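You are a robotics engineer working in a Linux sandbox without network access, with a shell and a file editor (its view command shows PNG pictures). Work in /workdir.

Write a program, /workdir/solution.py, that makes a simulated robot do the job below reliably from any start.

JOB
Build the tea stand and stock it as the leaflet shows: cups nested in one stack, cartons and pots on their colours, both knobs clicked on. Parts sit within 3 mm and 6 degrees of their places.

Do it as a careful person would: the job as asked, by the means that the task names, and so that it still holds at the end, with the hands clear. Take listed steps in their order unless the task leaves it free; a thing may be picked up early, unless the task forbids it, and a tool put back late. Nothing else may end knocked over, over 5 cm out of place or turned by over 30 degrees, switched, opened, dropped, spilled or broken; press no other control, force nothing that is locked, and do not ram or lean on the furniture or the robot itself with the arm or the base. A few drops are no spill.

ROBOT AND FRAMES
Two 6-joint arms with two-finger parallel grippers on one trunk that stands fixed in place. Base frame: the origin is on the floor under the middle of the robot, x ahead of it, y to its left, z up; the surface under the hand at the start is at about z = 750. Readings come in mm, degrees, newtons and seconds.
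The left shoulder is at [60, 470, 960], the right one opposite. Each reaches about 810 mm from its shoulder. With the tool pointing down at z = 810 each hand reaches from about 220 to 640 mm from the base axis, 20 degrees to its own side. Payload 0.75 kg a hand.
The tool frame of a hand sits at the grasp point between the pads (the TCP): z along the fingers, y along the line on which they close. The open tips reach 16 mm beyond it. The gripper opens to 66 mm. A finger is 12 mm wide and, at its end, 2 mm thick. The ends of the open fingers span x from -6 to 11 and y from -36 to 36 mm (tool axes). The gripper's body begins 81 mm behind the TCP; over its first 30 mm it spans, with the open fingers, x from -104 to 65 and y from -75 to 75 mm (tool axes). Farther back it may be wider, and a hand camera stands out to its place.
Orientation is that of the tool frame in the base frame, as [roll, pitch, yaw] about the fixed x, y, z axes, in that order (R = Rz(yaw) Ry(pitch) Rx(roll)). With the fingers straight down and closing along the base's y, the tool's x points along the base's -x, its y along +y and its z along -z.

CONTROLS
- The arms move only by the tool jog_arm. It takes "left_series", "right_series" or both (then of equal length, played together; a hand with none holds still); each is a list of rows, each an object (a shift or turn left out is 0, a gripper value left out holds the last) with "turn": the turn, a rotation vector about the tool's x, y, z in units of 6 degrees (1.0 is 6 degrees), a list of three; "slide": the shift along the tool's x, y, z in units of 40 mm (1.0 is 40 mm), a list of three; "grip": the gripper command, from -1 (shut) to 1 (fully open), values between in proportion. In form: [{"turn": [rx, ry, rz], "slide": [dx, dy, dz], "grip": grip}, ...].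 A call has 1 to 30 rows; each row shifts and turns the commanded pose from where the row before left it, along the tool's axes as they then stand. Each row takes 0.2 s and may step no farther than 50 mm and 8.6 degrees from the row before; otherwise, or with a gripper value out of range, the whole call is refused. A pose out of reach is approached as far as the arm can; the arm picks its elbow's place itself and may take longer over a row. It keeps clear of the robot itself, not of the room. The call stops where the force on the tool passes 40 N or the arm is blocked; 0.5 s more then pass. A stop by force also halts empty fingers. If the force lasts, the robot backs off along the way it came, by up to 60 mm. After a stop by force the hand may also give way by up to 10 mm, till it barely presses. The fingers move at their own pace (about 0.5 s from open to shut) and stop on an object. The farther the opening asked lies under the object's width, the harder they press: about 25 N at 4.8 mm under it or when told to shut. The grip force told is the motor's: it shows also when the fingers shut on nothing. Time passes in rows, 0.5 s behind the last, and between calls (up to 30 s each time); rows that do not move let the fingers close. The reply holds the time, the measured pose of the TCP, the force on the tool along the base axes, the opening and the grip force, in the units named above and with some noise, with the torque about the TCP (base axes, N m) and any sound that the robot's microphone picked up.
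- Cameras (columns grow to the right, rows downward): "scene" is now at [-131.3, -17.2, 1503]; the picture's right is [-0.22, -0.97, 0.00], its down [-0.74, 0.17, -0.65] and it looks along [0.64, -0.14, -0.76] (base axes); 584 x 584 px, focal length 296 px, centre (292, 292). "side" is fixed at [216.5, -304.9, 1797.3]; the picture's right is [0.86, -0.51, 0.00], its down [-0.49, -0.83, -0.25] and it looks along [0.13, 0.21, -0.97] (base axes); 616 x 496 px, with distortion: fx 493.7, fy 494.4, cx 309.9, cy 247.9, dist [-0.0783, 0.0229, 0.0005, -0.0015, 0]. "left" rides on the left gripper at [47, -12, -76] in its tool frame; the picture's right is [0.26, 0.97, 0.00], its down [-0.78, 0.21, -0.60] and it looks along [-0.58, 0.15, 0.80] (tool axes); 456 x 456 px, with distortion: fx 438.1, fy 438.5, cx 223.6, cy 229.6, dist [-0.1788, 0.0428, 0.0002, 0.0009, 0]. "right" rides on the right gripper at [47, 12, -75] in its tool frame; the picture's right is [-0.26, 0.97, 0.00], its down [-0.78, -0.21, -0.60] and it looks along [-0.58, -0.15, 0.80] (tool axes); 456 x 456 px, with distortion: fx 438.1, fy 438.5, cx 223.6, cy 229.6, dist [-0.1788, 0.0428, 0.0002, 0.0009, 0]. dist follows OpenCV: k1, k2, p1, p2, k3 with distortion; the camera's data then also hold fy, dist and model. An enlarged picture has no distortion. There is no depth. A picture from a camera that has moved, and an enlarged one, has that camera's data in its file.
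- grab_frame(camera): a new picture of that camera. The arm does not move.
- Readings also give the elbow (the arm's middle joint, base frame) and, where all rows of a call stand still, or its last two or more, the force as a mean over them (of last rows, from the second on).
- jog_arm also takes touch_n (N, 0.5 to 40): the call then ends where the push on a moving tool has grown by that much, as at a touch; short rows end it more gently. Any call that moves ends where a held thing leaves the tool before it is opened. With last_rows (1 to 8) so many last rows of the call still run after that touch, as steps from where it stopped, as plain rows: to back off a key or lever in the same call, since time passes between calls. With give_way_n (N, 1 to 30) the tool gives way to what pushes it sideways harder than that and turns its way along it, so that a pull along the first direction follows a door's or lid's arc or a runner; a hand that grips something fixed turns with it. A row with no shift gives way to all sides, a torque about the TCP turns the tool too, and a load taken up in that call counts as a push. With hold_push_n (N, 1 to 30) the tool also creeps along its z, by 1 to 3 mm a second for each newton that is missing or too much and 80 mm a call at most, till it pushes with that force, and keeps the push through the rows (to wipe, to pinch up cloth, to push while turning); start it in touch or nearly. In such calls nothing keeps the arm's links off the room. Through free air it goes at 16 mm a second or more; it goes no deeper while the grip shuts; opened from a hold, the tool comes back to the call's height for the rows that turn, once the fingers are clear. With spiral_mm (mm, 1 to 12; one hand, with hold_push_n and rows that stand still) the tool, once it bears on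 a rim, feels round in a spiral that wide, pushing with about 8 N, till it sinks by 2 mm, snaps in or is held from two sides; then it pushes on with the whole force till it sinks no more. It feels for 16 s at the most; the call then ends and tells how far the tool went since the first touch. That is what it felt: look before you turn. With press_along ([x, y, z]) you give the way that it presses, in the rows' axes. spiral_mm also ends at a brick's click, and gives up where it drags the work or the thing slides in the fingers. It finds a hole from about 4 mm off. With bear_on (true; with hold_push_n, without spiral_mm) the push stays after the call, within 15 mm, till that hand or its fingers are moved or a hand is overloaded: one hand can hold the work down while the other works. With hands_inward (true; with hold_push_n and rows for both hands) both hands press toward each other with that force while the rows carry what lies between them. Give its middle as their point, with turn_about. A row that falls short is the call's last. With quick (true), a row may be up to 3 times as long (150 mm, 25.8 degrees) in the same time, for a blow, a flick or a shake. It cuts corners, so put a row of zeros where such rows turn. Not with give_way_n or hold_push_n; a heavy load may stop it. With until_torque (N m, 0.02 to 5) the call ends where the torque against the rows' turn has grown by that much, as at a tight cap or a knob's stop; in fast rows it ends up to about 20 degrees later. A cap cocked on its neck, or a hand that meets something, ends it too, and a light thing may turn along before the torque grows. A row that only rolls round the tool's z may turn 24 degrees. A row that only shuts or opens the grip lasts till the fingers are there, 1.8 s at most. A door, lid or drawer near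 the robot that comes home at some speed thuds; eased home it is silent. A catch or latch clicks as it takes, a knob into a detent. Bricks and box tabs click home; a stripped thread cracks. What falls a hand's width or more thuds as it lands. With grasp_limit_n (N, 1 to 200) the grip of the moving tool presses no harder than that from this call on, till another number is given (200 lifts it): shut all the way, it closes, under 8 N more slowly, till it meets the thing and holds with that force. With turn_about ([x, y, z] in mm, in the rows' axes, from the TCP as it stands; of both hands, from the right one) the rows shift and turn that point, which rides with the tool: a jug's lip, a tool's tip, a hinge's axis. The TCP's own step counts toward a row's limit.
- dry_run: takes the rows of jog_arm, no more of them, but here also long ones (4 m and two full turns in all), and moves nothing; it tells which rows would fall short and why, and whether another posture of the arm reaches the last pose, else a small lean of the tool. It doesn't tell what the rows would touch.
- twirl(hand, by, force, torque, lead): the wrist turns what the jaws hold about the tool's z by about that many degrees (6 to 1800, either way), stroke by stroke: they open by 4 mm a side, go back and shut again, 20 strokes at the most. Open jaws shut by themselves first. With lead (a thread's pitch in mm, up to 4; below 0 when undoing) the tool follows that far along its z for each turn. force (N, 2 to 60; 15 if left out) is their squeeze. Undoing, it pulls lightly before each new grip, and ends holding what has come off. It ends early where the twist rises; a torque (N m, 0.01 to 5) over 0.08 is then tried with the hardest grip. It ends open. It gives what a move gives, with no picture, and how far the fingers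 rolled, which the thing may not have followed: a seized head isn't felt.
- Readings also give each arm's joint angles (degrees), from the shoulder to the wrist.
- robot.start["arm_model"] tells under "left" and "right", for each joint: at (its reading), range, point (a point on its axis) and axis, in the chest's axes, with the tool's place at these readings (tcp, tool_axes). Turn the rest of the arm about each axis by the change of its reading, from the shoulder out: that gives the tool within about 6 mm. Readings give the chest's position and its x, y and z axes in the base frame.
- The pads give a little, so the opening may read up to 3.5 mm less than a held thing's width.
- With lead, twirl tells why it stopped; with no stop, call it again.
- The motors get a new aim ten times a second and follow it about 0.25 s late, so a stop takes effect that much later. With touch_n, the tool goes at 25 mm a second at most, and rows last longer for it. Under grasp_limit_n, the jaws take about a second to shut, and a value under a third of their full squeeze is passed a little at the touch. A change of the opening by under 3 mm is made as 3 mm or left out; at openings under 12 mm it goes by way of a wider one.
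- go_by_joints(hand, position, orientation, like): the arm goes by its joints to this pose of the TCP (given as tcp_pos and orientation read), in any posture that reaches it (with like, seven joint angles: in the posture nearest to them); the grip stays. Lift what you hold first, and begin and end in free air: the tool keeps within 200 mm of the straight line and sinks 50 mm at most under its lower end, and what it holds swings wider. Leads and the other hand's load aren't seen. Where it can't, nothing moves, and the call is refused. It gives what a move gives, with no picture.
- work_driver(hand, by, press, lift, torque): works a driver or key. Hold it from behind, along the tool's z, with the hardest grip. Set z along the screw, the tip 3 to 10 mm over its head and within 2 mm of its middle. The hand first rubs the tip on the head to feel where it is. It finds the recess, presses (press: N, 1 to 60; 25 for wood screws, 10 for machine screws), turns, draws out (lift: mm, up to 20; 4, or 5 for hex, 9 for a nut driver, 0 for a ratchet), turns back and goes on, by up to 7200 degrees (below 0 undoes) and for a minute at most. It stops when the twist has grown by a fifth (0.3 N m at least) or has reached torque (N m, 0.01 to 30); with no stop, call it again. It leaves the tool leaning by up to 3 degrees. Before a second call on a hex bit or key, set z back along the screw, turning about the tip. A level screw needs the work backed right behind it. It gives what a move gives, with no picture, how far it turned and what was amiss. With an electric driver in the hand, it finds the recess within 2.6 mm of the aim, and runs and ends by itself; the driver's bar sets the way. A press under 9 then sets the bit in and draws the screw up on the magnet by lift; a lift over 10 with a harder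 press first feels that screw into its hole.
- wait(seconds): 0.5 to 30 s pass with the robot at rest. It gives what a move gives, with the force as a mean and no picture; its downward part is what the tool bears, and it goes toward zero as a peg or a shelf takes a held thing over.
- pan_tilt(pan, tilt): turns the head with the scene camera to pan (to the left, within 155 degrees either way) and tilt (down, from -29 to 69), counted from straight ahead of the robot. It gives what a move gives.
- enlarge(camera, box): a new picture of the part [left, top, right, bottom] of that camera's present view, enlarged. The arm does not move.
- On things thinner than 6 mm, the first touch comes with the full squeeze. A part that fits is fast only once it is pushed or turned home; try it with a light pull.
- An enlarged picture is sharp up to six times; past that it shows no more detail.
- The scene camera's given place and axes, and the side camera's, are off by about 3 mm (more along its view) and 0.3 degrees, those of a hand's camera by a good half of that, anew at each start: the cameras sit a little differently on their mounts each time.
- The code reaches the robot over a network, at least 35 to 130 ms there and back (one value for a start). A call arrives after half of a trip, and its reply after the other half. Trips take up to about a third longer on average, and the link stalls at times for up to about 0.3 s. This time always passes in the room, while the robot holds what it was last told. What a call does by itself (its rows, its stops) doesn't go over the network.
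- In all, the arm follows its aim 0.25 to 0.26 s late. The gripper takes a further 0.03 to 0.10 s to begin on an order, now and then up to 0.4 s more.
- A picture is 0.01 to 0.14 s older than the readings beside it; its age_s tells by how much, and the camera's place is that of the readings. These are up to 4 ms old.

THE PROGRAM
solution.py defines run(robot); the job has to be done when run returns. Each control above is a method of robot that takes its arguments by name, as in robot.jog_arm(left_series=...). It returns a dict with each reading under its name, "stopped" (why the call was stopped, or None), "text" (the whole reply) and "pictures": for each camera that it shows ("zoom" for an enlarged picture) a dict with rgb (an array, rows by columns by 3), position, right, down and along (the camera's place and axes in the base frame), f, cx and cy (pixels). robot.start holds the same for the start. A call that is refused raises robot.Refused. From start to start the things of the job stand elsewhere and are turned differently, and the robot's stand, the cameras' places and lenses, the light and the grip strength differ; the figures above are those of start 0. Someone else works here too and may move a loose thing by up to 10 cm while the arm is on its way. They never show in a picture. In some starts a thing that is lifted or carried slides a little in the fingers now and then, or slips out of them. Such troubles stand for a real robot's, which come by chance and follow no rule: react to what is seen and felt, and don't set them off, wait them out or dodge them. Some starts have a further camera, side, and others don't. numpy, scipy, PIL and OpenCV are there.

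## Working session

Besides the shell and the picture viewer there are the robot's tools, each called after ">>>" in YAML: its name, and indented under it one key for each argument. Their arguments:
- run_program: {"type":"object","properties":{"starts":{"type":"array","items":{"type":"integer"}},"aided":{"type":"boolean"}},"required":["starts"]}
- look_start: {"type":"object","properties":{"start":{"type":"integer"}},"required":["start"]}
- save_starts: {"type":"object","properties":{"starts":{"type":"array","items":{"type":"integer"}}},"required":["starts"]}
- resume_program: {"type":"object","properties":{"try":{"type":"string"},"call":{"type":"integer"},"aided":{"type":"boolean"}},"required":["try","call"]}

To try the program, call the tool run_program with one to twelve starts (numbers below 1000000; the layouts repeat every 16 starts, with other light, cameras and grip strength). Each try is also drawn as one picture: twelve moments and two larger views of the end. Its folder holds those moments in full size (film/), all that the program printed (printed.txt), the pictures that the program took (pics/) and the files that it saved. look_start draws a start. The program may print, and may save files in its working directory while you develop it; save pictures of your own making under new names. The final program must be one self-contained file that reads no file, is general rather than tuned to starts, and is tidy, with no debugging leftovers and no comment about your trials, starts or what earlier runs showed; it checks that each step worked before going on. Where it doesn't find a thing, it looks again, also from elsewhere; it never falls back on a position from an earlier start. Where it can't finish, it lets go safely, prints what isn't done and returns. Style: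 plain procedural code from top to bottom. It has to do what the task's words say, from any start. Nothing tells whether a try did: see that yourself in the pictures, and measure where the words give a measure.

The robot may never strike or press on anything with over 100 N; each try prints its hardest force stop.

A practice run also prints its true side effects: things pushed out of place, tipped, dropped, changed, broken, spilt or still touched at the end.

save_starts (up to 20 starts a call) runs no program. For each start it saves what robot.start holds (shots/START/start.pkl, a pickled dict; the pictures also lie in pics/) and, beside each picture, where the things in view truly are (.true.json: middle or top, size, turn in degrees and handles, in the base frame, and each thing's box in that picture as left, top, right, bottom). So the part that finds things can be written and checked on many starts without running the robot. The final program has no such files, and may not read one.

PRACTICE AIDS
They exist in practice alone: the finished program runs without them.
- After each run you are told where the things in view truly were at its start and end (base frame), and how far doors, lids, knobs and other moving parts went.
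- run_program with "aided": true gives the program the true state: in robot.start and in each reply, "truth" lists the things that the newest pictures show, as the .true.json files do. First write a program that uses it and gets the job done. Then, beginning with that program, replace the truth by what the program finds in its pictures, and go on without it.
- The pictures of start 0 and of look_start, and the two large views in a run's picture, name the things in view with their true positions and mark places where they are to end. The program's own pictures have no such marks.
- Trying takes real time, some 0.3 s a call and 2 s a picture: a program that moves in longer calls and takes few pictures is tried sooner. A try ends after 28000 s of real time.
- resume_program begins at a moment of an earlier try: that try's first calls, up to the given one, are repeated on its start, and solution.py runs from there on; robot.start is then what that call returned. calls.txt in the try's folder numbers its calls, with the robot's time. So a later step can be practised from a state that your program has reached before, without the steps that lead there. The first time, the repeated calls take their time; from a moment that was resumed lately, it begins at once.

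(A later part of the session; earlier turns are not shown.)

```bash
cd /workdir && ls && wc -l src/*.py && cat build.sh && cat src/00_head.py src/10_geometry.py src/20_parts.py
```

```text
build.sh
dev.py
mont.py
pics
runs
shots
solution.py
src
src_old1
src_old2
src_old3
src_old4
src_old5
src_old6
src_old7
src_old8
start0
tmp
    39 src/00_head.py
   217 src/10_geometry.py
   125 src/20_parts.py
   321 src/30_vision.py
   150 src/40_arm.py
   131 src/45_path.py
   354 src/50_look.py
   156 src/60_plan.py
   318 src/70_handle.py
   267 src/80_job.py
    58 src/base0.py
    40 src/e1.py
    17 src/e10.py
    20 src/e11.py
    39 src/e12.py
    19 src/e13.py
    33 src/e14.py
    14 src/e15.py
    23 src/e16.py
    15 src/e17.py
    23 src/e18.py
    13 src/e19.py
    47 src/e2.py
    59 src/e20.py
    63 src/e21.py
    15 src/e22.py
     8 src/e23.py
    29 src/e3.py
    15 src/e4.py
    37 src/e5.py
    21 src/e6.py
    31 src/e7.py
    23 src/e8.py
    24 src/e9.py
   120 src/wrap.py
  2884 total
#!/bin/bash
# usage: build.sh experiment [run tag]
cd /workdir
cat src/[0-9]*.py src/wrap.py src/$1.py > solution.py
if [ -n "$2" ]; then echo "RESUME=('$2','$3')" >> solution.py; grep "CHECKPOINT $3" runs/$2/log.txt; fi
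python -m pyflakes solution.py 2>/dev/null | head; python -c "import ast;ast.parse(open('solution.py').read())"
"""Builds the tea stand of the leaflet and stocks it."""
import itertools

import cv2
import numpy as np
from numpy.linalg import norm
from scipy.spatial import ConvexHull

EDGE_STEP = 1.5          # mm between the points that stand for an edge
ROUND_EDGE = 500         # edges numbered from here on are outlines of round faces
DARK = 6.0               # added to pixel values before their logarithm is taken
SHADE = 0.65             # the share of a change in brightness that is put down to light and shade
SEEN = 0.3               # the share of its edges by which a thing counts as seen
CELL = 4                 # pixels along the side of a cell in the search for things
UP = np.array([0.0, 0.0, 1.0])
SAG = 3.0                # mm that the tool hangs below its aim
TOOL_PLAY = np.array([0.35, 0.35, 0.35, 0.1, 0.1, 0.1])       # what the arm's model leaves unexplained
LOW_JOINTS = np.array([-160, -85, 19, -165, 14, -166])
HIGH_JOINTS = np.array([160, 78, 150, 165, 120, 166])
RELIEF_CORNER, RELIEF_PITCH, RELIEF_CELLS = np.array([100.0, -800.0]), 1.5, (600, 1068)
MARGINS = np.array([1.5, 4.5, 9.0, 18.0])
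SAFE_HEIGHT = 25.0       # mm that the hand and its load keep above all things on their way
PAD = np.array([2.5, 0.0, 8.0])                        # the middle of the pads' ends, in the tool's axes
HOVER = 26.0             # mm above the first touch from which the hand comes down
SLACK_UP, SLACK_DOWN = -8.0, 4.5       # mm that the tool stays above its aim after rising and after sinking
DRAG = 3.4               # N that friction adds to the upward force on a sinking tool, till that is measured
FRICTION = np.array([0, 1.0, 0.85, 0, 0.25, 0])       # degrees that a joint's aim turns back before the joint follows
AGILITY = np.array([0.002, 0.1, 0.002, 1, 1, 1])      # how readily each joint takes on a fine correction
PECKS = ((0, 0), (0, 0), (0, 0.9), (0.9, -0.5), (-0.9, -0.5), (0, -1.7), (1.5, 0.9), (-1.5, 0.9))       # mm aside, try by try
STIFFNESS = np.array([80, 80, 80, 10, 10, 10])       # N m for each radian by which a joint is off its aim
EDGE_PLAY = {"black": 0.5, "white": 0.2, "cup": 0.25, "knob": 0.2, "green": 0.2, "red": 0.2, "yellow": 0.2}     # mm; else 0.1
SURVEY_LOOKS = (((250, -120, 400), (80, 0, 20)), ((100, -260, 350), (40, -70, 20)), ((330, -60, 420), (260, -30, 0)))

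STATE = {"covariance": np.zeros((0, 0)), "snaps": 0}     # also the robot, its last reply and the scene camera
FRAMES = []                                  # every pose that is estimated
ARMS = {}
THINGS = {}


# ---------------------------------------------------------------- poses (4 x 4 matrices; mm and degrees)

def pose(position=(0, 0, 0), rotation=None):
    T = np.eye(4)
    T[:3, 3] = position
    if rotation is not None:
        T[:3, :3] = rotation
    return T


def turn(vector):
    """Rotation matrix of a rotation vector."""
    return cv2.Rodrigues(np.radians(np.asarray(vector, float)))[0]


def turn_vector(R):
    sine = np.array([R[2, 1] - R[1, 2], R[0, 2] - R[2, 0], R[1, 0] - R[0, 1]]) / 2
    size, cosine = norm(sine), (np.trace(R) - 1) / 2
    if size < 1e-4:
        return np.degrees(sine if cosine > 0 else cv2.Rodrigues(np.ascontiguousarray(R))[0].ravel())
    return np.degrees(sine / size * np.arctan2(size, cosine))


def step(change):
    """Pose of six numbers: a shift and a rotation vector."""
    return pose(change[:3], turn(change[3:]))


def difference(A, B):
    """The six numbers that lead from pose A to pose B, in A's axes."""
    D = inverse(A) @ B
    return np.r_[D[:3, 3], turn_vector(D[:3, :3])]


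def inverse(T):
    return pose(-T[:3, :3].T @ T[:3, 3], T[:3, :3].T)


def apply(T, points):
    return np.asarray(points, float) @ T[:3, :3].T + T[:3, 3]


def flat(x, y, z, yaw=0.0):
    return pose((x, y, z), turn((0, 0, yaw)))


def shifted(T, by):
    return pose(T[:3, 3] + by, T[:3, :3])


def unit(v):
    v = np.asarray(v, float)
    return v / np.maximum(norm(v, axis=-1, keepdims=True), 1e-12)


def yaw_of(T):
    return np.degrees(np.arctan2(T[1, 0], T[0, 0]))


def tilt_of(T):
    return np.degrees(np.arccos(np.clip(T[2, 2], -1, 1)))


def nearest_rotation(axes):
    u, _, v = np.linalg.svd(np.array(axes, float).T)
    return u @ v


def tool_pose(position, along, x_toward):
    z = unit(along)
    x = unit(np.asarray(x_toward, float) - z * np.dot(x_toward, z))
    return pose(position, np.c_[x, np.cross(z, x), z])


# ---------------------------------------------------------------- convex solids, from which all shapes are made

def hull(corners, colour=None, lines=(), holes=()):
    """A convex solid. One without a colour only hides what is behind it."""
    corners = np.asarray(corners, float)
    planes = np.unique(np.round(ConvexHull(corners).equations, 5), axis=0)
    return dict(normals=planes[:, :3], offsets=-planes[:, 3], cone=None, corners=corners,
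                colour=colour, shading=0.38, lines=list(lines), rings=[], holes=list(holes))


def prism(outline, y0, y1, colour=None, holes=()):
    """A convex outline in x and z, drawn out along y."""
    front, back = ([(x, y, z) for x, z in outline] for y in (y0, y1))
    lines = list(zip(front, back)) + [(side[i - 1], side[i]) for side in (front, back) for i in range(len(side))]
    return hull(front + back, colour, lines, holes)


def block(x, y, z, colour=None, holes=()):
    return prism([(x[0], z[0]), (x[1], z[0]), (x[1], z[1]), (x[0], z[1])], y[0], y[1], colour, holes)


def drum(x, y, z, radii, colour=None, holes=(), shading=0.38):
    """An upright cylinder or cone, with one radius for each of its two heights."""
    slope = (radii[1] - radii[0]) / (z[1] - z[0])
    corners = [(x + r * np.cos(a), y + r * np.sin(a), h) for r, h in zip(radii, z) for a in np.arange(12) * np.pi / 6]
    return dict(normals=np.array([[0, 0, -1.0], [0, 0, 1.0]]), offsets=np.array([-z[0], z[1]], float),
                cone=(x, y, radii[0] - slope * z[0], slope), corners=np.array(corners), colour=colour, shading=shading,
                lines=[], rings=[(x, y, h, r) for h, r in zip(z, radii)], holes=list(holes))


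def shape(solids):
    """Several solids as one body, with points along all their edges."""
    points, tangents, edges = [np.zeros((0, 3))], [np.zeros((0, 3))], [np.zeros(0, int)]
    for piece in [p for s in solids for p in [s] + s["holes"] if p["colour"] is not None]:
        for a, b in piece["lines"]:
            span = np.subtract(b, a)
            count = int(norm(span) / EDGE_STEP)
            if count > 1:
                points.append(a + np.outer((np.arange(count) + 0.5) / count, span))
                tangents.append(np.tile(unit(span), (count, 1)))
                edges.append(np.full(count, len(edges)))
        for x, y, z, r in piece["rings"]:
            a = np.linspace(0, 2 * np.pi, 4 * int(np.pi * r / EDGE_STEP / 2), endpoint=False)
            points.append(np.c_[x + r * np.cos(a), y + r * np.sin(a), z + 0 * a])
            tangents.append(np.c_[-np.sin(a), np.cos(a), 0 * a])
            edges.append(np.full(len(a), len(edges)))
    corners = np.vstack([s["corners"] for s in solids])
    low, high = corners.min(0), corners.max(0)
    return dict(solids=solids, points=np.vstack(points), tangents=np.vstack(tangents), edges=np.concatenate(edges),
                corners=corners, low=low, high=high, middle=(low + high) / 2, radius=norm(high - low) / 2 + 2)


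def crossing(solid, origin, rays):
    """Where rays enter and leave a convex solid, and by which faces (-1: the round one)."""
    rate = solid["normals"] @ rays.T
    rate[rate == 0] = 1e-12
    t = (solid["offsets"] - solid["normals"] @ origin)[:, None] / rate
    entering, leaving = np.where(rate < 0, t, -np.inf), np.where(rate > 0, t, np.inf)
    face_in, face_out = entering.argmax(0), leaving.argmin(0)
    t_in, t_out = entering.max(0), leaving.min(0)
    if solid["cone"]:
        x, y, radius, slope = solid["cone"]
        start = np.array([origin[0] - x, origin[1] - y, radius + slope * origin[2]])
        way, sign = rays * (1, 1, slope), np.array([1, 1, -1])
        a, b, c = way ** 2 @ sign + 1e-12, way @ (start * sign), start ** 2 @ sign
        root = np.sqrt(np.maximum(b * b - a * c, 0))
        first, second = (-b - root) / a, (-b + root) / a
        first = np.where((a < 0) & (way[:, 2] < 0), -np.inf, np.where(b * b < a * c, np.inf, first))
        second = np.where((a < 0) & (way[:, 2] > 0), np.inf, second)
        face_in, face_out = np.where(first > t_in, -1, face_in), np.where(second < t_out, -1, face_out)
        t_in, t_out = np.maximum(t_in, first), np.minimum(t_out, second)
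    return t_in, t_out, face_in, face_out


def face_normals(solid, faces, points):
    normals = solid["normals"][faces]
    if solid["cone"]:
        x, y, _, slope = solid["cone"]
        around = unit(np.c_[unit(points[:, :2] - (x, y)), np.full(len(points), -slope)])
        normals = np.where(faces[:, None] < 0, around, normals)
    return normals


def cast(bodies, origin, rays):
    """Distance, body and expected log colour that each unit ray meets. Bodies are (shape, pose) pairs."""
    depth, owner = np.full(len(rays), 1e5), np.full(len(rays), -1)
    colour = np.full((len(rays), 3), np.nan)
    for index, (body, T) in enumerate(bodies):
        centre = apply(T, body["middle"]) - origin
        near = np.flatnonzero(centre @ centre - (rays @ centre) ** 2 < body["radius"] ** 2)
        if not len(near):
            continue
        start, ways = (origin - T[:3, 3]) @ T[:3, :3], rays[near] @ T[:3, :3]
        for solid in body["solids"]:
            t, t_out, face, _ = crossing(solid, start, ways)
            hit = np.flatnonzero((t < t_out) & (t > 0) & (t < depth[near]))
            if not len(hit):
                continue
            t, t_out, way = t[hit], t_out[hit], ways[hit]
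            normal = face_normals(solid, face[hit], start + t[:, None] * way)
            paint = np.tile(np.array(solid["colour"] or (np.nan,) * 3, float), (len(hit), 1))
            for hole in solid["holes"]:
                h_in, h_out, _, h_face = crossing(hole, start, way)
                inside = np.flatnonzero((h_in < t + 0.02) & (t < h_out))
                if len(inside):
                    t[inside] = h_out[inside]
                    normal[inside] = -face_normals(hole, h_face[inside], start + t[inside, None] * way[inside])
                    paint[inside] = hole["colour"] or np.nan
            seen = (t < t_out - 0.02) & (t < depth[near[hit]])
            where = near[hit[seen]]
            depth[where], owner[where] = t[seen], index
            colour[where] = np.log(paint[seen] * (1 + solid["shading"] * (normal[seen] @ T[2, :3] - 1))[:, None] + DARK)
    return depth, owner, colour


def distance_to(body, T, points):
    """How far the points are from a body, at least; below zero inside. Holes count as filled."""
    local = (points - T[:3, 3]) @ T[:3, :3]
    best = np.full(len(points), np.inf)
    for solid in body["solids"]:
        beyond = (solid["normals"] @ local.T - solid["offsets"][:, None]).max(0)
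        if solid["cone"]:
            x, y, radius, slope = solid["cone"]
            beyond = np.maximum(beyond, np.hypot(local[:, 0] - x, local[:, 1] - y) - radius - slope * local[:, 2])
        best = np.minimum(best, beyond)
    return best



def skin(body, pitch=6.0):
    """Points all over the surface of a body, by which it is tested against others."""
    if "skin" not in body:
        points = []
        for solid in body["solids"]:
            for a, b, c in solid["corners"][ConvexHull(solid["corners"]).simplices]:
                count = int(max(norm(b - a), norm(c - a), norm(c - b)) / (0.6 * pitch)) + 1
                u, v = np.array(np.triu_indices(count + 1)) / count
                points.append(a + np.outer(u, b - a) + np.outer(1 - v, c - a))
        points = np.vstack(points)
        first = np.unique(np.round(points / pitch), axis=0, return_index=True)[1]
        body["skin"] = np.vstack([body["corners"], points[first]])
    return body["skin"]

# ---------------------------------------------------------------- the kit (origin at the foot, x along the long side)

WALNUT, BIRCH, TEAL, OAK = (74, 51, 35), (106, 90, 58), (38, 59, 60), (101, 93, 69)
GROOVE, RECESS, CUP_BROWN, PAPER, FINGER_GREY = (32, 20, 12), (53, 37, 26), (54, 38, 23), (135, 135, 128), (17, 17, 18)
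PAINT = {"green": (37, 82, 47), "red": (98, 38, 33), "yellow": (127, 105, 29), "white": (120, 122, 120), "black": (22, 25, 27)}
TRAY_Z, TABLE_Z = 755.0, 750.0
DECK, GROOVE_DEPTH, RECESS_DEPTH = 26.0, 8.0, 8.0
WALL_Y, DIVIDER_X, PANEL_X, CUP_X = 42.0, 45.0, 135.0, -90.0
CUP_PITCH, CUP_SINK = 13.2, 48.6       # how far a nested cup stands above the one below, and how deep it lies in it
CUP_DROP = 13.3                        # a cup is let go this far above its place in the stack, and so settles straight
CUP_FACET = 18                         # degrees that each flat strip of a cup's wall takes up
CUP_PICTURE = ((18, 31), (20, 29), (26, 18), (29, 20), (32, 21))       # heights on its wall, and degrees to either side
CARTONS, POTS, PLATES = ("green", "red", "yellow"), ("white", "black"), ("divider", "panel")
POCKET_X = {"green": -27.0, "red": 0.0, "yellow": 27.0, "white": 69.6, "black": 110.6}


def base_shape():
    floor = DECK - RECESS_DEPTH
    holes = [block((-150.5, 150.5), (y - 3.25, y + 3.25), (DECK - GROOVE_DEPTH, DECK), GROOVE) for y in (-WALL_Y, WALL_Y)]
    holes.append(drum(CUP_X, 0, (floor, DECK), (24.75, 24.75), RECESS))
    marks = []
    for colour, x in POCKET_X.items():
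        if colour in POTS:
            holes.append(drum(x, 0, (floor, DECK), (17.75, 17.75), RECESS))
        else:
            holes.append(block((x - 11.75, x + 11.75), (-28.75, 28.75), (floor, DECK), RECESS))
        radius = 12 if colour in POTS else 9
        marks.append(drum(x, 0, (floor, floor + 0.3), (radius, radius), PAINT[colour]))
    return shape([block((-160, 160), (-60, 60), (12, DECK), WALNUT, holes), block((-158, 158), (-56, 56), (0, 12))] + marks)


def wall_shape():
    ends = [-150] + [x + side * 3.3 for x in (-PANEL_X, -DIVIDER_X, DIVIDER_X, PANEL_X) for side in (-1, 1)] + [150]
    teeth = [prism([(a, 36), (b, 36), (b, 54), (b - 2, 56), (a + 2, 56), (a, 54)], -3, 3, BIRCH)
             for a, b in zip(ends[::2], ends[1::2])]
    return shape([block((-150, 150), (-3, 3), (0, 36), BIRCH)] + teeth)


def cross_plate(half_outline, more=()):
    """A plate with two slots from below, which straddle the long walls."""
    outline = half_outline + [(-x, z) for x, z in half_outline[::-1]]
    ends = [-58, -WALL_Y - 3.3, -WALL_Y + 3.3, WALL_Y - 3.3, WALL_Y + 3.3, 58]
    legs = [prism([(a + 1.5, 0), (b - 1.5, 0), (b, 1.5), (b, 24.5), (a, 24.5), (a, 1.5)], -3, 3, BIRCH)
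            for a, b in zip(ends[::2], ends[1::2])]
    return shape([prism([(-58, 24.5), (58, 24.5)] + outline, -3, 3, BIRCH)] + legs + list(more))


def ground(x, y):
    """The height of the tray, or of the table round it, at points in the tray's axes."""
    return np.where((abs(x) < 372) & (-190 < y) & (y < 130), 0, TABLE_Z - TRAY_Z)


def tray_shape():
    """The tray with its holders and the table, seen from where the base lies when it is delivered."""
    solids = [block((-368, 368), (-185, 125), (-5, 0), TEAL), block((-650, 650), (-215, 520), (-30, -5), OAK)]
    solids += [block((x - 8, x + 8), (y - 8.5, y + 8.5), (0, 10)) for x in (-110, 110) for y in (-93, -146)]
    solids += [block((x - 9.5, x + 9.5), (21, 81), (0, 12)) for x in (205, 245, 285, 325)]
    solids += [block((x - 4, x + 4), (88, 118), (0, 16)) for x in (-90, 90)]
    solids += [block((x - 4, x + 4), (-190, 130), (-5, 5)) for x in (-368, 368)]
    solids += [block((-372, 372), (y - 4, y + 4), (-5, 5)) for y in (-186, 126)]
    for solid in solids:
        solid["lines"] = []
    return shape(solids)


SHAPES = {
    "base": base_shape(),
    "wall": wall_shape(),
    "tray": tray_shape(),
    "leaflet": shape([prism([(0, 0), (3, 0), (143, 264), (140, 264)], -210, 210, PAPER)]),
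    "easel": shape([prism([(-10, 0), (205, 0), (140, 275)], -218, 218)]),       # the room that the leaflet takes up
    "divider": cross_plate([(58, 60), (52, 66)]),
    "panel": cross_plate([(58, 60), (20, 131), (14, 135)], [drum(0, 0, (135, 157), (3, 3), WALNUT)]),
    "rail": shape([block((-155, 155), (-12, 12), (0, 10), WALNUT,
                         [drum(x, 0, (0, 10), (4, 4), GROOVE) for x in (-PANEL_X, PANEL_X)])]),
    "cup": shape([drum(0, 0, (0, 60), (22.5, 29.6), CUP_BROWN, [drum(0, 0, (4, 60), (22.5, 28.9))]),
                  drum(0, 0, (60, 61.8), (30.7, 30.7), PAPER, [drum(0, 0, (60, 61.8), (28.9, 28.9))], shading=0)]),
    "knob": shape([drum(0, 0, (0, 15.5), (9.9, 9.9), PAINT["red"]), drum(0, 0, (15.5, 20), (9.9, 7), PAINT["red"], shading=0.75)]),
}
for name in CARTONS:
    SHAPES[name] = shape([block((-28, 28), (-11, 11), (0, 78), PAINT[name])])
for name in POTS:
    radius, shading = (16.6, 0) if name == "black" else (17, 0.38)       # the black one mirrors its surroundings
    SHAPES[name] = shape([drum(0, 0, (0, 70), (radius, radius), PAINT[name], [drum(0, 0, (3, 70), (15.3, 15.3))], shading),
                          drum(0, 0, (70, 100), (13.5, 16))])
for name, body in SHAPES.items():
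    body["round"] = name in ("cup", "knob") + POTS
    body["height"] = 70 if name in POTS else body["high"][2]
    body["colours"] = [solid["colour"] for solid in body["solids"] if solid["colour"]]
SHAPES["black"]["colours"] += [(22, 33, 33), (62, 50, 32)]       # the tray mirrored in it, and its stirrers

# Each part by name, with its kind and, if it comes in a holder, its place on the tray.
PARTS = [("base", "base", None), ("near wall", "wall", flat(0, -145.7, 0)), ("far wall", "wall", flat(0, -92.8, 0)),
         ("first divider", "divider", flat(205.5, 51.1, 0, 90)), ("second divider", "divider", flat(245.5, 51.1, 0, 90)),
         ("first panel", "panel", flat(285.5, 51.1, 0, 90)), ("second panel", "panel", flat(325.5, 51.1, 0, 90)),
         ("rail", "rail", flat(0, 103, 16))]
PARTS += [(colour + " carton", colour, None) for colour in CARTONS]
PARTS += [("cup %d" % number, "cup", None) for number in range(1, 6)]
PARTS += [(colour + " pot", colour, None) for colour in POTS]
PARTS += [("knob %d" % number, "knob", None) for number in (1, 2)]


def finger_shape(side):
    """A finger, from its inner face at the tip. Only the edges that the hand's camera sees are marked."""
    def section(z, x, y):
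        return [(a, side * b, z) for a in x for b in y]

    tip, waist = section(15.27, (-1.67, 8.08), (0, 2.5)), section(-20.7, (-14.47, 15.42), (3.53, 17.68))
    lines = [(tip[0], waist[0]), (tip[3], waist[3]), (tip[0], tip[2])]
    return shape([hull(tip + waist, FINGER_GREY, lines),
                  hull(waist + section(-60, (-28, 29), (5, 30)) + section(-75, (-20, 20), (5, 28)))])


def palm_shape(side):
    """The gripper behind its fingers, with the cameras on it and the wrist."""
    rail = [(x, y, z) for z in (-72, -103) for sx in (-1, 1) for sy in (-1, 1) for x, y in ((33 * sx, 45 * sy), (20 * sx, 76 * sy))]
    return shape([hull(rail), block((33, 68), sorted((-side * 2, -side * 22)), (-100, -74)),
                  block((-107, -33), (-26, 26), (-140, -92)), block((-33, 33), (-33, 33), (-225, -103))])


FINGER_SHAPES = [finger_shape(side) for side in (1, -1)]
FOREARM = shape([block((-25, 25), (-48, 48), (-70, 22)), block((-26, 26), (-30, 30), (-320, -70))])
UPPER_ARM = shape([block((-70, 35), (-55, 55), (-40, 330))])
```

```bash
cd /workdir && cat src/60_plan.py src/80_job.py
```

```text
# ---------------------------------------------------------------- grasps
# A spot is where the middle of the pads lies on a thing: x, y, z, the turn and the roll of the line on which the
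# fingers close, the width that they meet, and how little that hold is liked.

def spots_of(kind):
    if kind == "wall":
        return [(x, 0, 42, 0, 0, 6, (x / 70) ** 2) for x in (0, -22, 22, -68, 68, -95, 95, -115, 115)]
    if kind == "divider":
        return [(x, 0, z, 0, 0, 6, (x / 70) ** 2 + cost) for x in (0, -16, 16, -32, 32, -45, 45) for z, cost in ((50, 0), (57, 0.5))]
    if kind == "panel":
        places = ((0, 118), (12, 116), (23, 98), (34, 78), (44, 58))
        return [(side * x, 0, z, 0, 0, 6, (x / 70) ** 2) for x, z in places for side in (1, -1) if x or side > 0]
    if kind == "rail":
        holds = ((0, 10.5, 0), (-11, 8, 0.4), (11, 8, 0.4), (-22, 7, 1), (22, 7, 1), (-30, 7, 1.8), (30, 7, 1.8))
        return [(side * x, 0, z, 0, roll, 24 + abs(roll) / 15, (x / 45) ** 2 + cost) for roll, z, cost in holds
                for x in (0, 20, 40, 55, 70, 110, 125, 140) for side in (1, -1) if x or side > 0]
    if kind in CARTONS:
        spots = [(0, y, z, 90, 0, 56, abs(y) / 15 + cost) for y in (0, -4, 4) for z, cost in ((63, 0), (69, 0.3), (73, 1))]
        return spots + [(x, 0, 63, 0, 0, 22, (x / 30) ** 2) for x in (0, -14, 14)]
    if kind in POTS:
        return [(0, 0, 56, 0, 0, 34, 0), (0, 0, 63, 0, 0, 34, 0.4)]
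    if kind == "cup":       # pinched by its wall, so that it stays round
        return [(0, side * 29, 58.5, 0, -side * 6.8, 2, 0) for side in (1, -1)]
    return [(0, 0, 13, 0, 0, 20, 0), (0, 0, 15, 0, 0, 20, 0.6)]


def grasps_of(kind):
    """All poses of the tool, in a thing's axes, that take it with the palm clear of it."""
    body = SHAPES[kind]
    if "grasps" not in body:
        body["grasps"] = []
        palms = np.vstack([skin(arm["palm"]["shape"])[::3] for arm in ARMS.values()])
        for (x, y, z, yaw, roll, width, cost), lean in itertools.product(spots_of(kind), np.arange(-67.5, 68, 7.5)):
            T = flat(x, y, z, yaw) @ pose(rotation=turn((roll, 0, 0)) @ turn((0, lean + 180, 0))) @ pose(-PAD)
            if distance_to(body, np.eye(4), apply(T, palms)).min() > 8:
                depth = body["high"][2] - apply(T, finger_points(width))[:, 2].min()
                if kind == "cup":
                    sizes = dict(opening=20, release=18, widest=6.5, cost=cost + (lean / 40) ** 2 + max(abs(lean) - 45, 0) / 10)
                else:
                    sizes = dict(opening=min(width + (12 if roll else 18), 66), release=min(width + 10, 66), widest=width + 1.2,
                                 cost=cost + (lean / 77.5) ** 2)
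                body["grasps"].append(dict(sizes, T=T, roll=roll, width=width, depth=depth))
    return body["grasps"]


def twins(thing, T):
    """The poses in which a thing looks the same as in T."""
    return np.array([T @ flat(0, 0, 0, yaw) for yaw in range(0, 360, CUP_FACET if thing["shape"]["round"] else 180)])


# ---------------------------------------------------------------- choosing arms and grasps
# A site is one end of a transfer for one arm: it knows the tool's poses for each grasp and each twin of the thing's pose.

def entry_height(thing, T, land):
    """How far above its place a thing is clear of all that stands near."""
    return 10 - min(height_over(land, apply(T, skin(thing["shape"])))[2], 0)


def site(arm, thing, T, land, grasps, taking):
    places = twins(thing, T)
    poses = places[None] @ np.array([grasp["T"] for grasp in grasps])[:, None]
    if not taking:      # a rolled hand's lower finger meets the table before the thing does
        poses[..., 2, 3] += [[abs(grasp["roll"]) / 2] for grasp in grasps]
    above = poses.copy()
    above[..., 2, 3] += HOVER + (np.array([[grasp["depth"]] for grasp in grasps]) if taking else entry_height(thing, T, land) - 10)
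    q = joints_for(arm, poses)
    bounds = strain(arm, q) + strain(arm, joints_for(arm, above)) + 0.2 * (q[..., 3] / 150) ** 2 + 0.2 * (q[..., 5] / 150) ** 2
    for failed in thing["failed"] if taking else ():
        bounds += 1.5 * np.exp(5 * (np.einsum("gtij,ij->gt", poses[..., :3, :3], failed) - 3))
    return dict(arm=arm, land=land, grasps=grasps, places=places, poses=poses, q=q, bounds=bounds, taking=taking, rated={})


def rate(end, index):
    """The cost of a grasp at a site, with the room that it leaves, and the twin pose for which that holds."""
    if index not in end["rated"]:
        grasp, best = end["grasps"][index], (np.inf, None)
        widest = grasp["opening"] if end["taking"] else grasp["release"]
        fingers = np.vstack([finger_points(opening) for opening in np.linspace(grasp["width"], widest, 3)])
        for twin in np.argsort(end["bounds"][index]):
            if end["bounds"][index, twin] >= best[0]:
                break
            finger_room = room(end["land"], apply(end["poses"][index, twin], fingers))
            arm_room = room(end["land"], arm_points(end["arm"], end["q"][index, twin])) if finger_room > 1 else 0
            if arm_room > 4:
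                cost = end["bounds"][index, twin] + 3 / finger_room + 12 / arm_room - 15 / MARGINS[-1]
                best = min(best, (cost, end["places"][twin]), key=lambda item: item[0])
        end["rated"][index] = best
    return end["rated"][index]


def best_grasps(ends, count=1, limit=np.inf):
    """The best grasps that serve at all these sites, as (cost, index) pairs."""
    grasps = ends[0]["grasps"]
    bounds = np.array([grasp["cost"] for grasp in grasps]) + sum(end["bounds"].min(1) for end in ends)
    found = []
    for index in np.argsort(bounds):
        if bounds[index] >= (found[-1][0] if len(found) == count else limit):
            break
        cost = grasps[index]["cost"]
        for end in ends:
            cost = cost + rate(end, index)[0] if cost < limit else np.inf
        if cost < limit:
            found = sorted(found + [(cost, index)])[:count]
    return found


def transfer(cost, source, target, index):
    return dict(cost=cost, arm=source["arm"], grasp=source["grasps"][index], start=rate(source, index)[1], end=rate(target, index)[1])


def free_places(thing, land):
    """Poses on the tray or the table in which a thing would stand well apart from all others."""
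    tray, places = where(THINGS["tray"]), []
    if thing["kind"] in PLATES:
        holders = [tray @ flat(x, y, 0) for x in (-110, 110) for y in (-145.7, -92.8)]
        return [T for T in holders if height_over(land, apply(T, skin(thing["shape"])))[2] > -10.5]
    foot = skin(thing["shape"])[skin(thing["shape"])[:, 2] < 12]
    for x, y, yaw in itertools.product(range(-540, 541, 45), range(-160, 121, 40), (0,) if thing["shape"]["round"] else range(0, 180, 30)):
        local = flat(x, y, ground(x, y), yaw)
        points = apply(local, foot)
        if abs(points[:, 0]).max() < 600 and points[:, 1].min() > -205 and height_over(land, apply(tray, points))[-1] > -1:
            places.append(tray @ local)
    return places


def plan_relay(thing, sources, targets, land):
    """The first of two transfers, by way of a free place, or None."""
    firsts, seconds = ([(end, best_grasps([end], 14)) for end in ends] for ends in (sources, targets))
    found = []
    for T in free_places(thing, land):
        halves = [[(end, [index for _, index in good], np.array([cost for cost, _ in good]),
                    site(end["arm"], thing, T, land, [end["grasps"][index] for _, index in good], not end["taking"]))
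                   for end, good in ends if good] for ends in (firsts, seconds)]
        if all(halves):
            found.append((sum(min((costs + stop["bounds"].min(1)).min() for _, _, costs, stop in half) for half in halves), halves))
    best = dict(cost=np.inf)
    for bound, halves in sorted(found, key=lambda item: item[0])[:40]:
        if bound < best["cost"]:
            first, second = (min(((cost + rate(stop, k)[0], end, indices[k], rate(stop, k)[1]) for end, indices, costs, stop in half
                                  for k, cost in enumerate(costs)), key=lambda item: item[0]) for half in halves)
            if first[0] + second[0] < best["cost"]:
                _, end, index, place = first
                best = dict(cost=first[0] + second[0], arm=end["arm"], grasp=end["grasps"][index], start=rate(end, index)[1], end=place)
    return best if "arm" in best else None


def sites_for(thing, goal):
    land, grasps = relief(without=thing), grasps_of(thing["kind"])
    return land, *([site(arm, thing, T, land, grasps, T is not goal) for arm in ARMS.values()] for T in (where(thing), goal))


def plan_direct(sources, targets):
    found = [transfer(cost, *ends, index) for ends in zip(sources, targets) for cost, index in best_grasps(ends)]
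    return min(found, key=lambda plan: plan["cost"], default=None)


# ---------------------------------------------------------------- the job

def tray_point(arm, point):
    """A point in the tray's axes, with x counted toward this arm's side."""
    return apply(where(THINGS["tray"]), np.multiply(point, (-arm["side"], 1, 1)))


def go_and_see(arm, eye, target):
    T = viewpoint(arm, eye, target)
    arm["resting"] = False
    if T is None or not travel(arm, T):
        return []
    view = take(arm["name"])
    return [frozen(view)] if observe([view]) else []


def rest(arm):
    """Takes a hand aside, to where its camera sees the stand."""
    if not arm["resting"]:
        set_opening(arm, 66)
        go_and_see(arm, tray_point(arm, (470, -150, 330)), apply(where(THINGS["base"]), (0, 0, 50)))
        arm["resting"] = True


def search_table():
    """Looks from all sides for the loose things that are not known."""
    views = []
    find_base()
    for arm in ARMS.values():
        rest(other(arm))
        for eye, target in SURVEY_LOOKS:
            views += go_and_see(arm, tray_point(arm, eye), tray_point(arm, target))
        rest(arm)
    if not THINGS["leaflet"]["known"]:
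        find_leaflet()
    scene = table_views()
    forget_moved(observe(scene))
    views += [frozen(view) for view in scene]
    for thing in missing_parts():
        if thing["T"][:3, 3].any():
            find_again(thing, views)
    for view in views:
        explain(view)
    for kinds in 2 * (("wall",) + PLATES, ("cup",), CARTONS, POTS, ("knob",), ("rail",)):
        for thing in missing_parts():
            if thing["kind"] in kinds:
                find(thing, views)


def survey():
    """Finds all parts, and the errors of both arms. Returns whether the kit was found."""
    for arm in ARMS.values():
        travel(arm, tool_pose((300, arm["side"] * 520, 1080), -UP, (-1, 0, 0)))
    if not find_kit():
        return False
    for arm in ARMS.values():
        for eye, target in SURVEY_LOOKS:
            T = viewpoint(arm, tray_point(arm, eye), tray_point(arm, target))
            if T is not None and travel(arm, T) and calibrate(arm) > 0.6:
                break
        else:
            return False
        rest(arm)
    search_table()
    return True


def set_up(robot):
    start = robot.start
    STATE.update(robot=robot, wide=start["pictures"])
    STATE["scene"] = frame(np.eye(4), frame(stated_pose(start["pictures"]["scene"])), (3, 3, 5, 0.3, 0.3, 0.3))
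    for hand in ("left", "right"):
        set_up_arm(start, hand)
    note_reply(start)
    set_up_things()


def list_places():
    """The places on the stand, in the order in which they are filled."""
    base, places = THINGS["base"], []
    way, floor = np.sign(base["T"][0, 0]), DECK - RECESS_DEPTH

    def add(kind, T, gates, lodge=4.5, below=()):
        places.append(frame(T, base, kind=kind, nominal=T, gates=gates, lodge=lodge, below=below, thing=None))

    for side in (way, -way):
        add("wall", flat(0, side * WALL_Y, DECK - GROOVE_DEPTH), (GROOVE_DEPTH,))
    for side in (-way, way):
        add("divider", flat(side * DIVIDER_X, 0, DECK, 90), (48, 23.5), 15)
    for colour in CARTONS[::int(way)] + POTS[::int(way)]:
        add(colour, flat(POCKET_X[colour], 0, floor, 90), (RECESS_DEPTH,))
    add("cup", flat(CUP_X, 0, floor), (RECESS_DEPTH,), 6)
    for number in range(1, 5):
        add("cup", flat(CUP_X, 0, floor + number * CUP_PITCH), (), CUP_DROP + 8, places[-1:])
    for side in (-way, way):
        add("panel", flat(side * PANEL_X, 0, DECK, 90), (48, 23.5), 15)
    panels = places[-2:]
    add("rail", flat(0, 0, DECK + 135), (22,), 12, panels)
    for panel in panels[::-1]:
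        add("knob", flat(panel["T"][0, 3], 0, DECK + 145), (12,), 6, [panel])
    return places


def sits(thing, place, shift=2.7, angle=4.5):
    """Whether a thing is where its place is, by default well within what the job allows."""
    misses = np.array([difference(T, where(thing)) for T in twins(thing, where(THINGS["base"]) @ place["nominal"])])
    return bool((norm(misses[:, :3], axis=1) < shift).any() and norm(misses[:, 3:5], axis=1).min() < angle
                and (thing["shape"]["round"] or abs(misses[:, 5]).min() < angle))


def stop_at(thing, T):
    """A place on the table at which a thing is set down for a while."""
    tray = THINGS["tray"]
    return frame(inverse(where(tray)) @ T, tray, kind="stop", below=(),
                 gates=(11,) if thing["kind"] in PLATES else (), lodge=20 if thing["kind"] == "rail" else 7)


def relay(thing, land, sources, targets):
    """The plan that brings a thing to a free place from which it can be taken on to its own, or None."""
    plan = plan_relay(thing, sources, targets, land)
    return plan and dict(plan, cost=plan["cost"] + (10 if thing["kind"] == "wall" else 2), thing=thing, place=stop_at(thing, plan["end"]))


def choose(place):
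    """The thing and the plan by which a place is best filled, or a thing is brought nearer to it."""
    things = [t for t in known_things() if t["kind"] == place["kind"] and not t["done"]]
    things = [t for t in things if t["on"] is THINGS["base"]] or things
    ends = [sites_for(thing, where(place)) for thing in things]
    plans = [dict(plan, thing=thing, place=place) for thing, (_, *sites) in zip(things, ends) if (plan := plan_direct(*sites))]
    for thing, sites in zip(things, ends):
        if min((plan["cost"] for plan in plans), default=np.inf) > (4 if thing["kind"] in CARTONS else 6) and (plan := relay(thing, *sites)):
            plans.append(plan)
    return min(plans, key=lambda plan: plan["cost"], default=None)


def look_after(arm, thing, place):
    """Finds how a thing stands that has been let go at a place, and notes whether a knob was heard to snap on."""
    thing["snapped"] = thing["snapped"] or place["kind"] == "knob" and new_snap()
    put(thing, where(place), place["on"], (1, 1, 2 if place["kind"] == "cup" else 0.6, 0.8, 0.8, 1))
    loosen(THINGS["base"], (1, 1, 0, 0, 0, 0.3))
    views = views_of(arm, surroundings(thing, where(place)))
    guesses = [thing["T"] @ pose((0, 0, z), turn(lean)) for z in (2, 8) for lean in ((0, 0, 0), (6, 0, 0), (-6, 0, 0), (0, 6, 0), (0, -6, 0))]
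    thing["known"] = observe_anew(views, thing, thing, guesses, (4, 4, 3, 3, 3, 3)) >= SEEN or thing["snapped"]


def set_back(arm, taken_at):
    """Lowers what the hand holds to where the tool was when it took it."""
    clear = entry_height(arm["held"], taken_at @ inverse(where(arm["tool"])) @ where(arm["held"]), relief())
    travel(arm, shifted(taken_at, (clear + HOVER) * UP))
    align(arm, taken_at, 1.0)
    descend(arm, foot_of(arm), taken_at, least=2, most=15, press=3.5)


def line_up(arm, place):
    """Turns a place so that the cup in the hand will have its facets like all others on the stand, and nest fully."""
    cup = arm["held"]
    views = views_of(arm, surroundings(cup, where(cup)))
    observe(views)
    T = pose(where(place)[:3, 3], where(place["on"])[:3, :3] @ turn((0, 0, -picture_turn(cup, views[:-1]))))
    cost, twin = rate(site(arm, cup, T, relief(), [arm["grasp"]], False), 0)
    if np.isfinite(cost):
        place["T"] = inverse(where(place["on"])) @ twin


def carry(plan):
    """Takes a thing to the end of its plan, or else back to where it was, and lets it go. Returns whether it is seen at the end."""
    arm, thing, place = plan["arm"], plan["thing"], plan["place"]
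    place["T"] = inverse(where(place["on"])) @ plan["end"]
    follow(place)
    rest(other(arm))
    plan["carrier"] = thing["on"]
    origin = stop_at(thing, plan["start"]) if thing["on"] is THINGS["tray"] else place
    picked = pick(arm, thing, plan)
    if picked and place["kind"] == "cup":
        line_up(arm, place)
    if not (picked and seat(arm, place)):
        if thing["known"]:
            thing["failed"].append((plan["start"] @ plan["grasp"]["T"])[:3, :3])
        place = origin
        if holds(arm) and not (look_held(arm) and seat(arm, place)) and holds(arm):
            set_back(arm, hand_pose(arm, where(place)))
    if not holds(arm):
        if arm["held"]:
            let_go(arm, THINGS["tray"])
            put(thing, where(place), place["on"], np.ones(6))
            thing["known"] = False
        return False
    let_go(arm, place["on"])
    look_after(arm, thing, place)
    for _ in range(3):
        if place["kind"] == "knob" and thing["known"] and lodged(thing, place) and not thing["snapped"]:
            tamp(arm, thing)
            look_after(arm, thing, place)
    return thing["known"] and place is plan["place"]


def filled(place):
    """Whether a part is seen to be in this place for good, which is then noted."""
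    for thing in known_things():
        if thing["kind"] == place["kind"] and thing["on"] is THINGS["base"] and not thing["done"]:
            if thing["snapped"] if thing["kind"] == "knob" else (lodged if thing["kind"] == "cup" else sits)(thing, place):
                thing["done"], place["thing"] = True, thing
                return True
    return False


def fill(place):
    """Brings a part to its place. Returns whether it sits there."""
    for _ in range(7):
        if missing_parts():
            search_table()
            if filled(place):
                return True
        follow(place)
        plan = choose(place)
        if plan and carry(plan) and filled(place):
            return True
    return False


def move_rail_aside(place):
    """Takes the rail from behind the base while the hands can still reach it there."""
    rail = THINGS["rail"]
    for _ in range(3):
        if missing_parts():
            search_table()
        plan = rail["known"] and relay(rail, *sites_for(rail, where(place)))
        if not plan or carry(plan):
            return


def report(places):
    """Looks afresh at the stand from both sides and from above, and prints what is not done."""
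    base = THINGS["base"]
    for place in places:
        if place["thing"]:
            put(place["thing"], where(base) @ place["nominal"], base, np.ones(6))
    groups = observe([take(camera, around(where(base), (-170, 170), (-70, 70), (0, 200))) for camera in ("scene", *ARMS)])
    for place in places:
        if place["thing"] is None:
            print("Not done: the place of the %s at %s on the base is not filled." % (place["kind"], place["nominal"][:3, 3].round()))
        elif absent(groups, place["thing"]) or not sits(place["thing"], place, 3, 6):
            print("In doubt: the %s is not seen exactly in its place." % place["thing"]["name"])


def run(robot):
    set_up(robot)
    places = []
    try:
        if survey():
            places = list_places()
            move_rail_aside(next(place for place in places if place["kind"] == "rail"))
            for place in places:
                if not fill(place):
                    break
        else:
            print("Not done: the kit was not found, and nothing was moved.")
    except robot.Refused as refusal:
        print("The robot refused a call:", refusal)
    for arm in ARMS.values():
        if arm["held"]:
            descend(arm, foot_of(arm), shifted(where(arm["tool"]), -400 * UP), most=10, press=3)
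            let_go(arm, THINGS["tray"])
    if places:
        for arm in ARMS.values():
            rest(arm)
        report(places)
```

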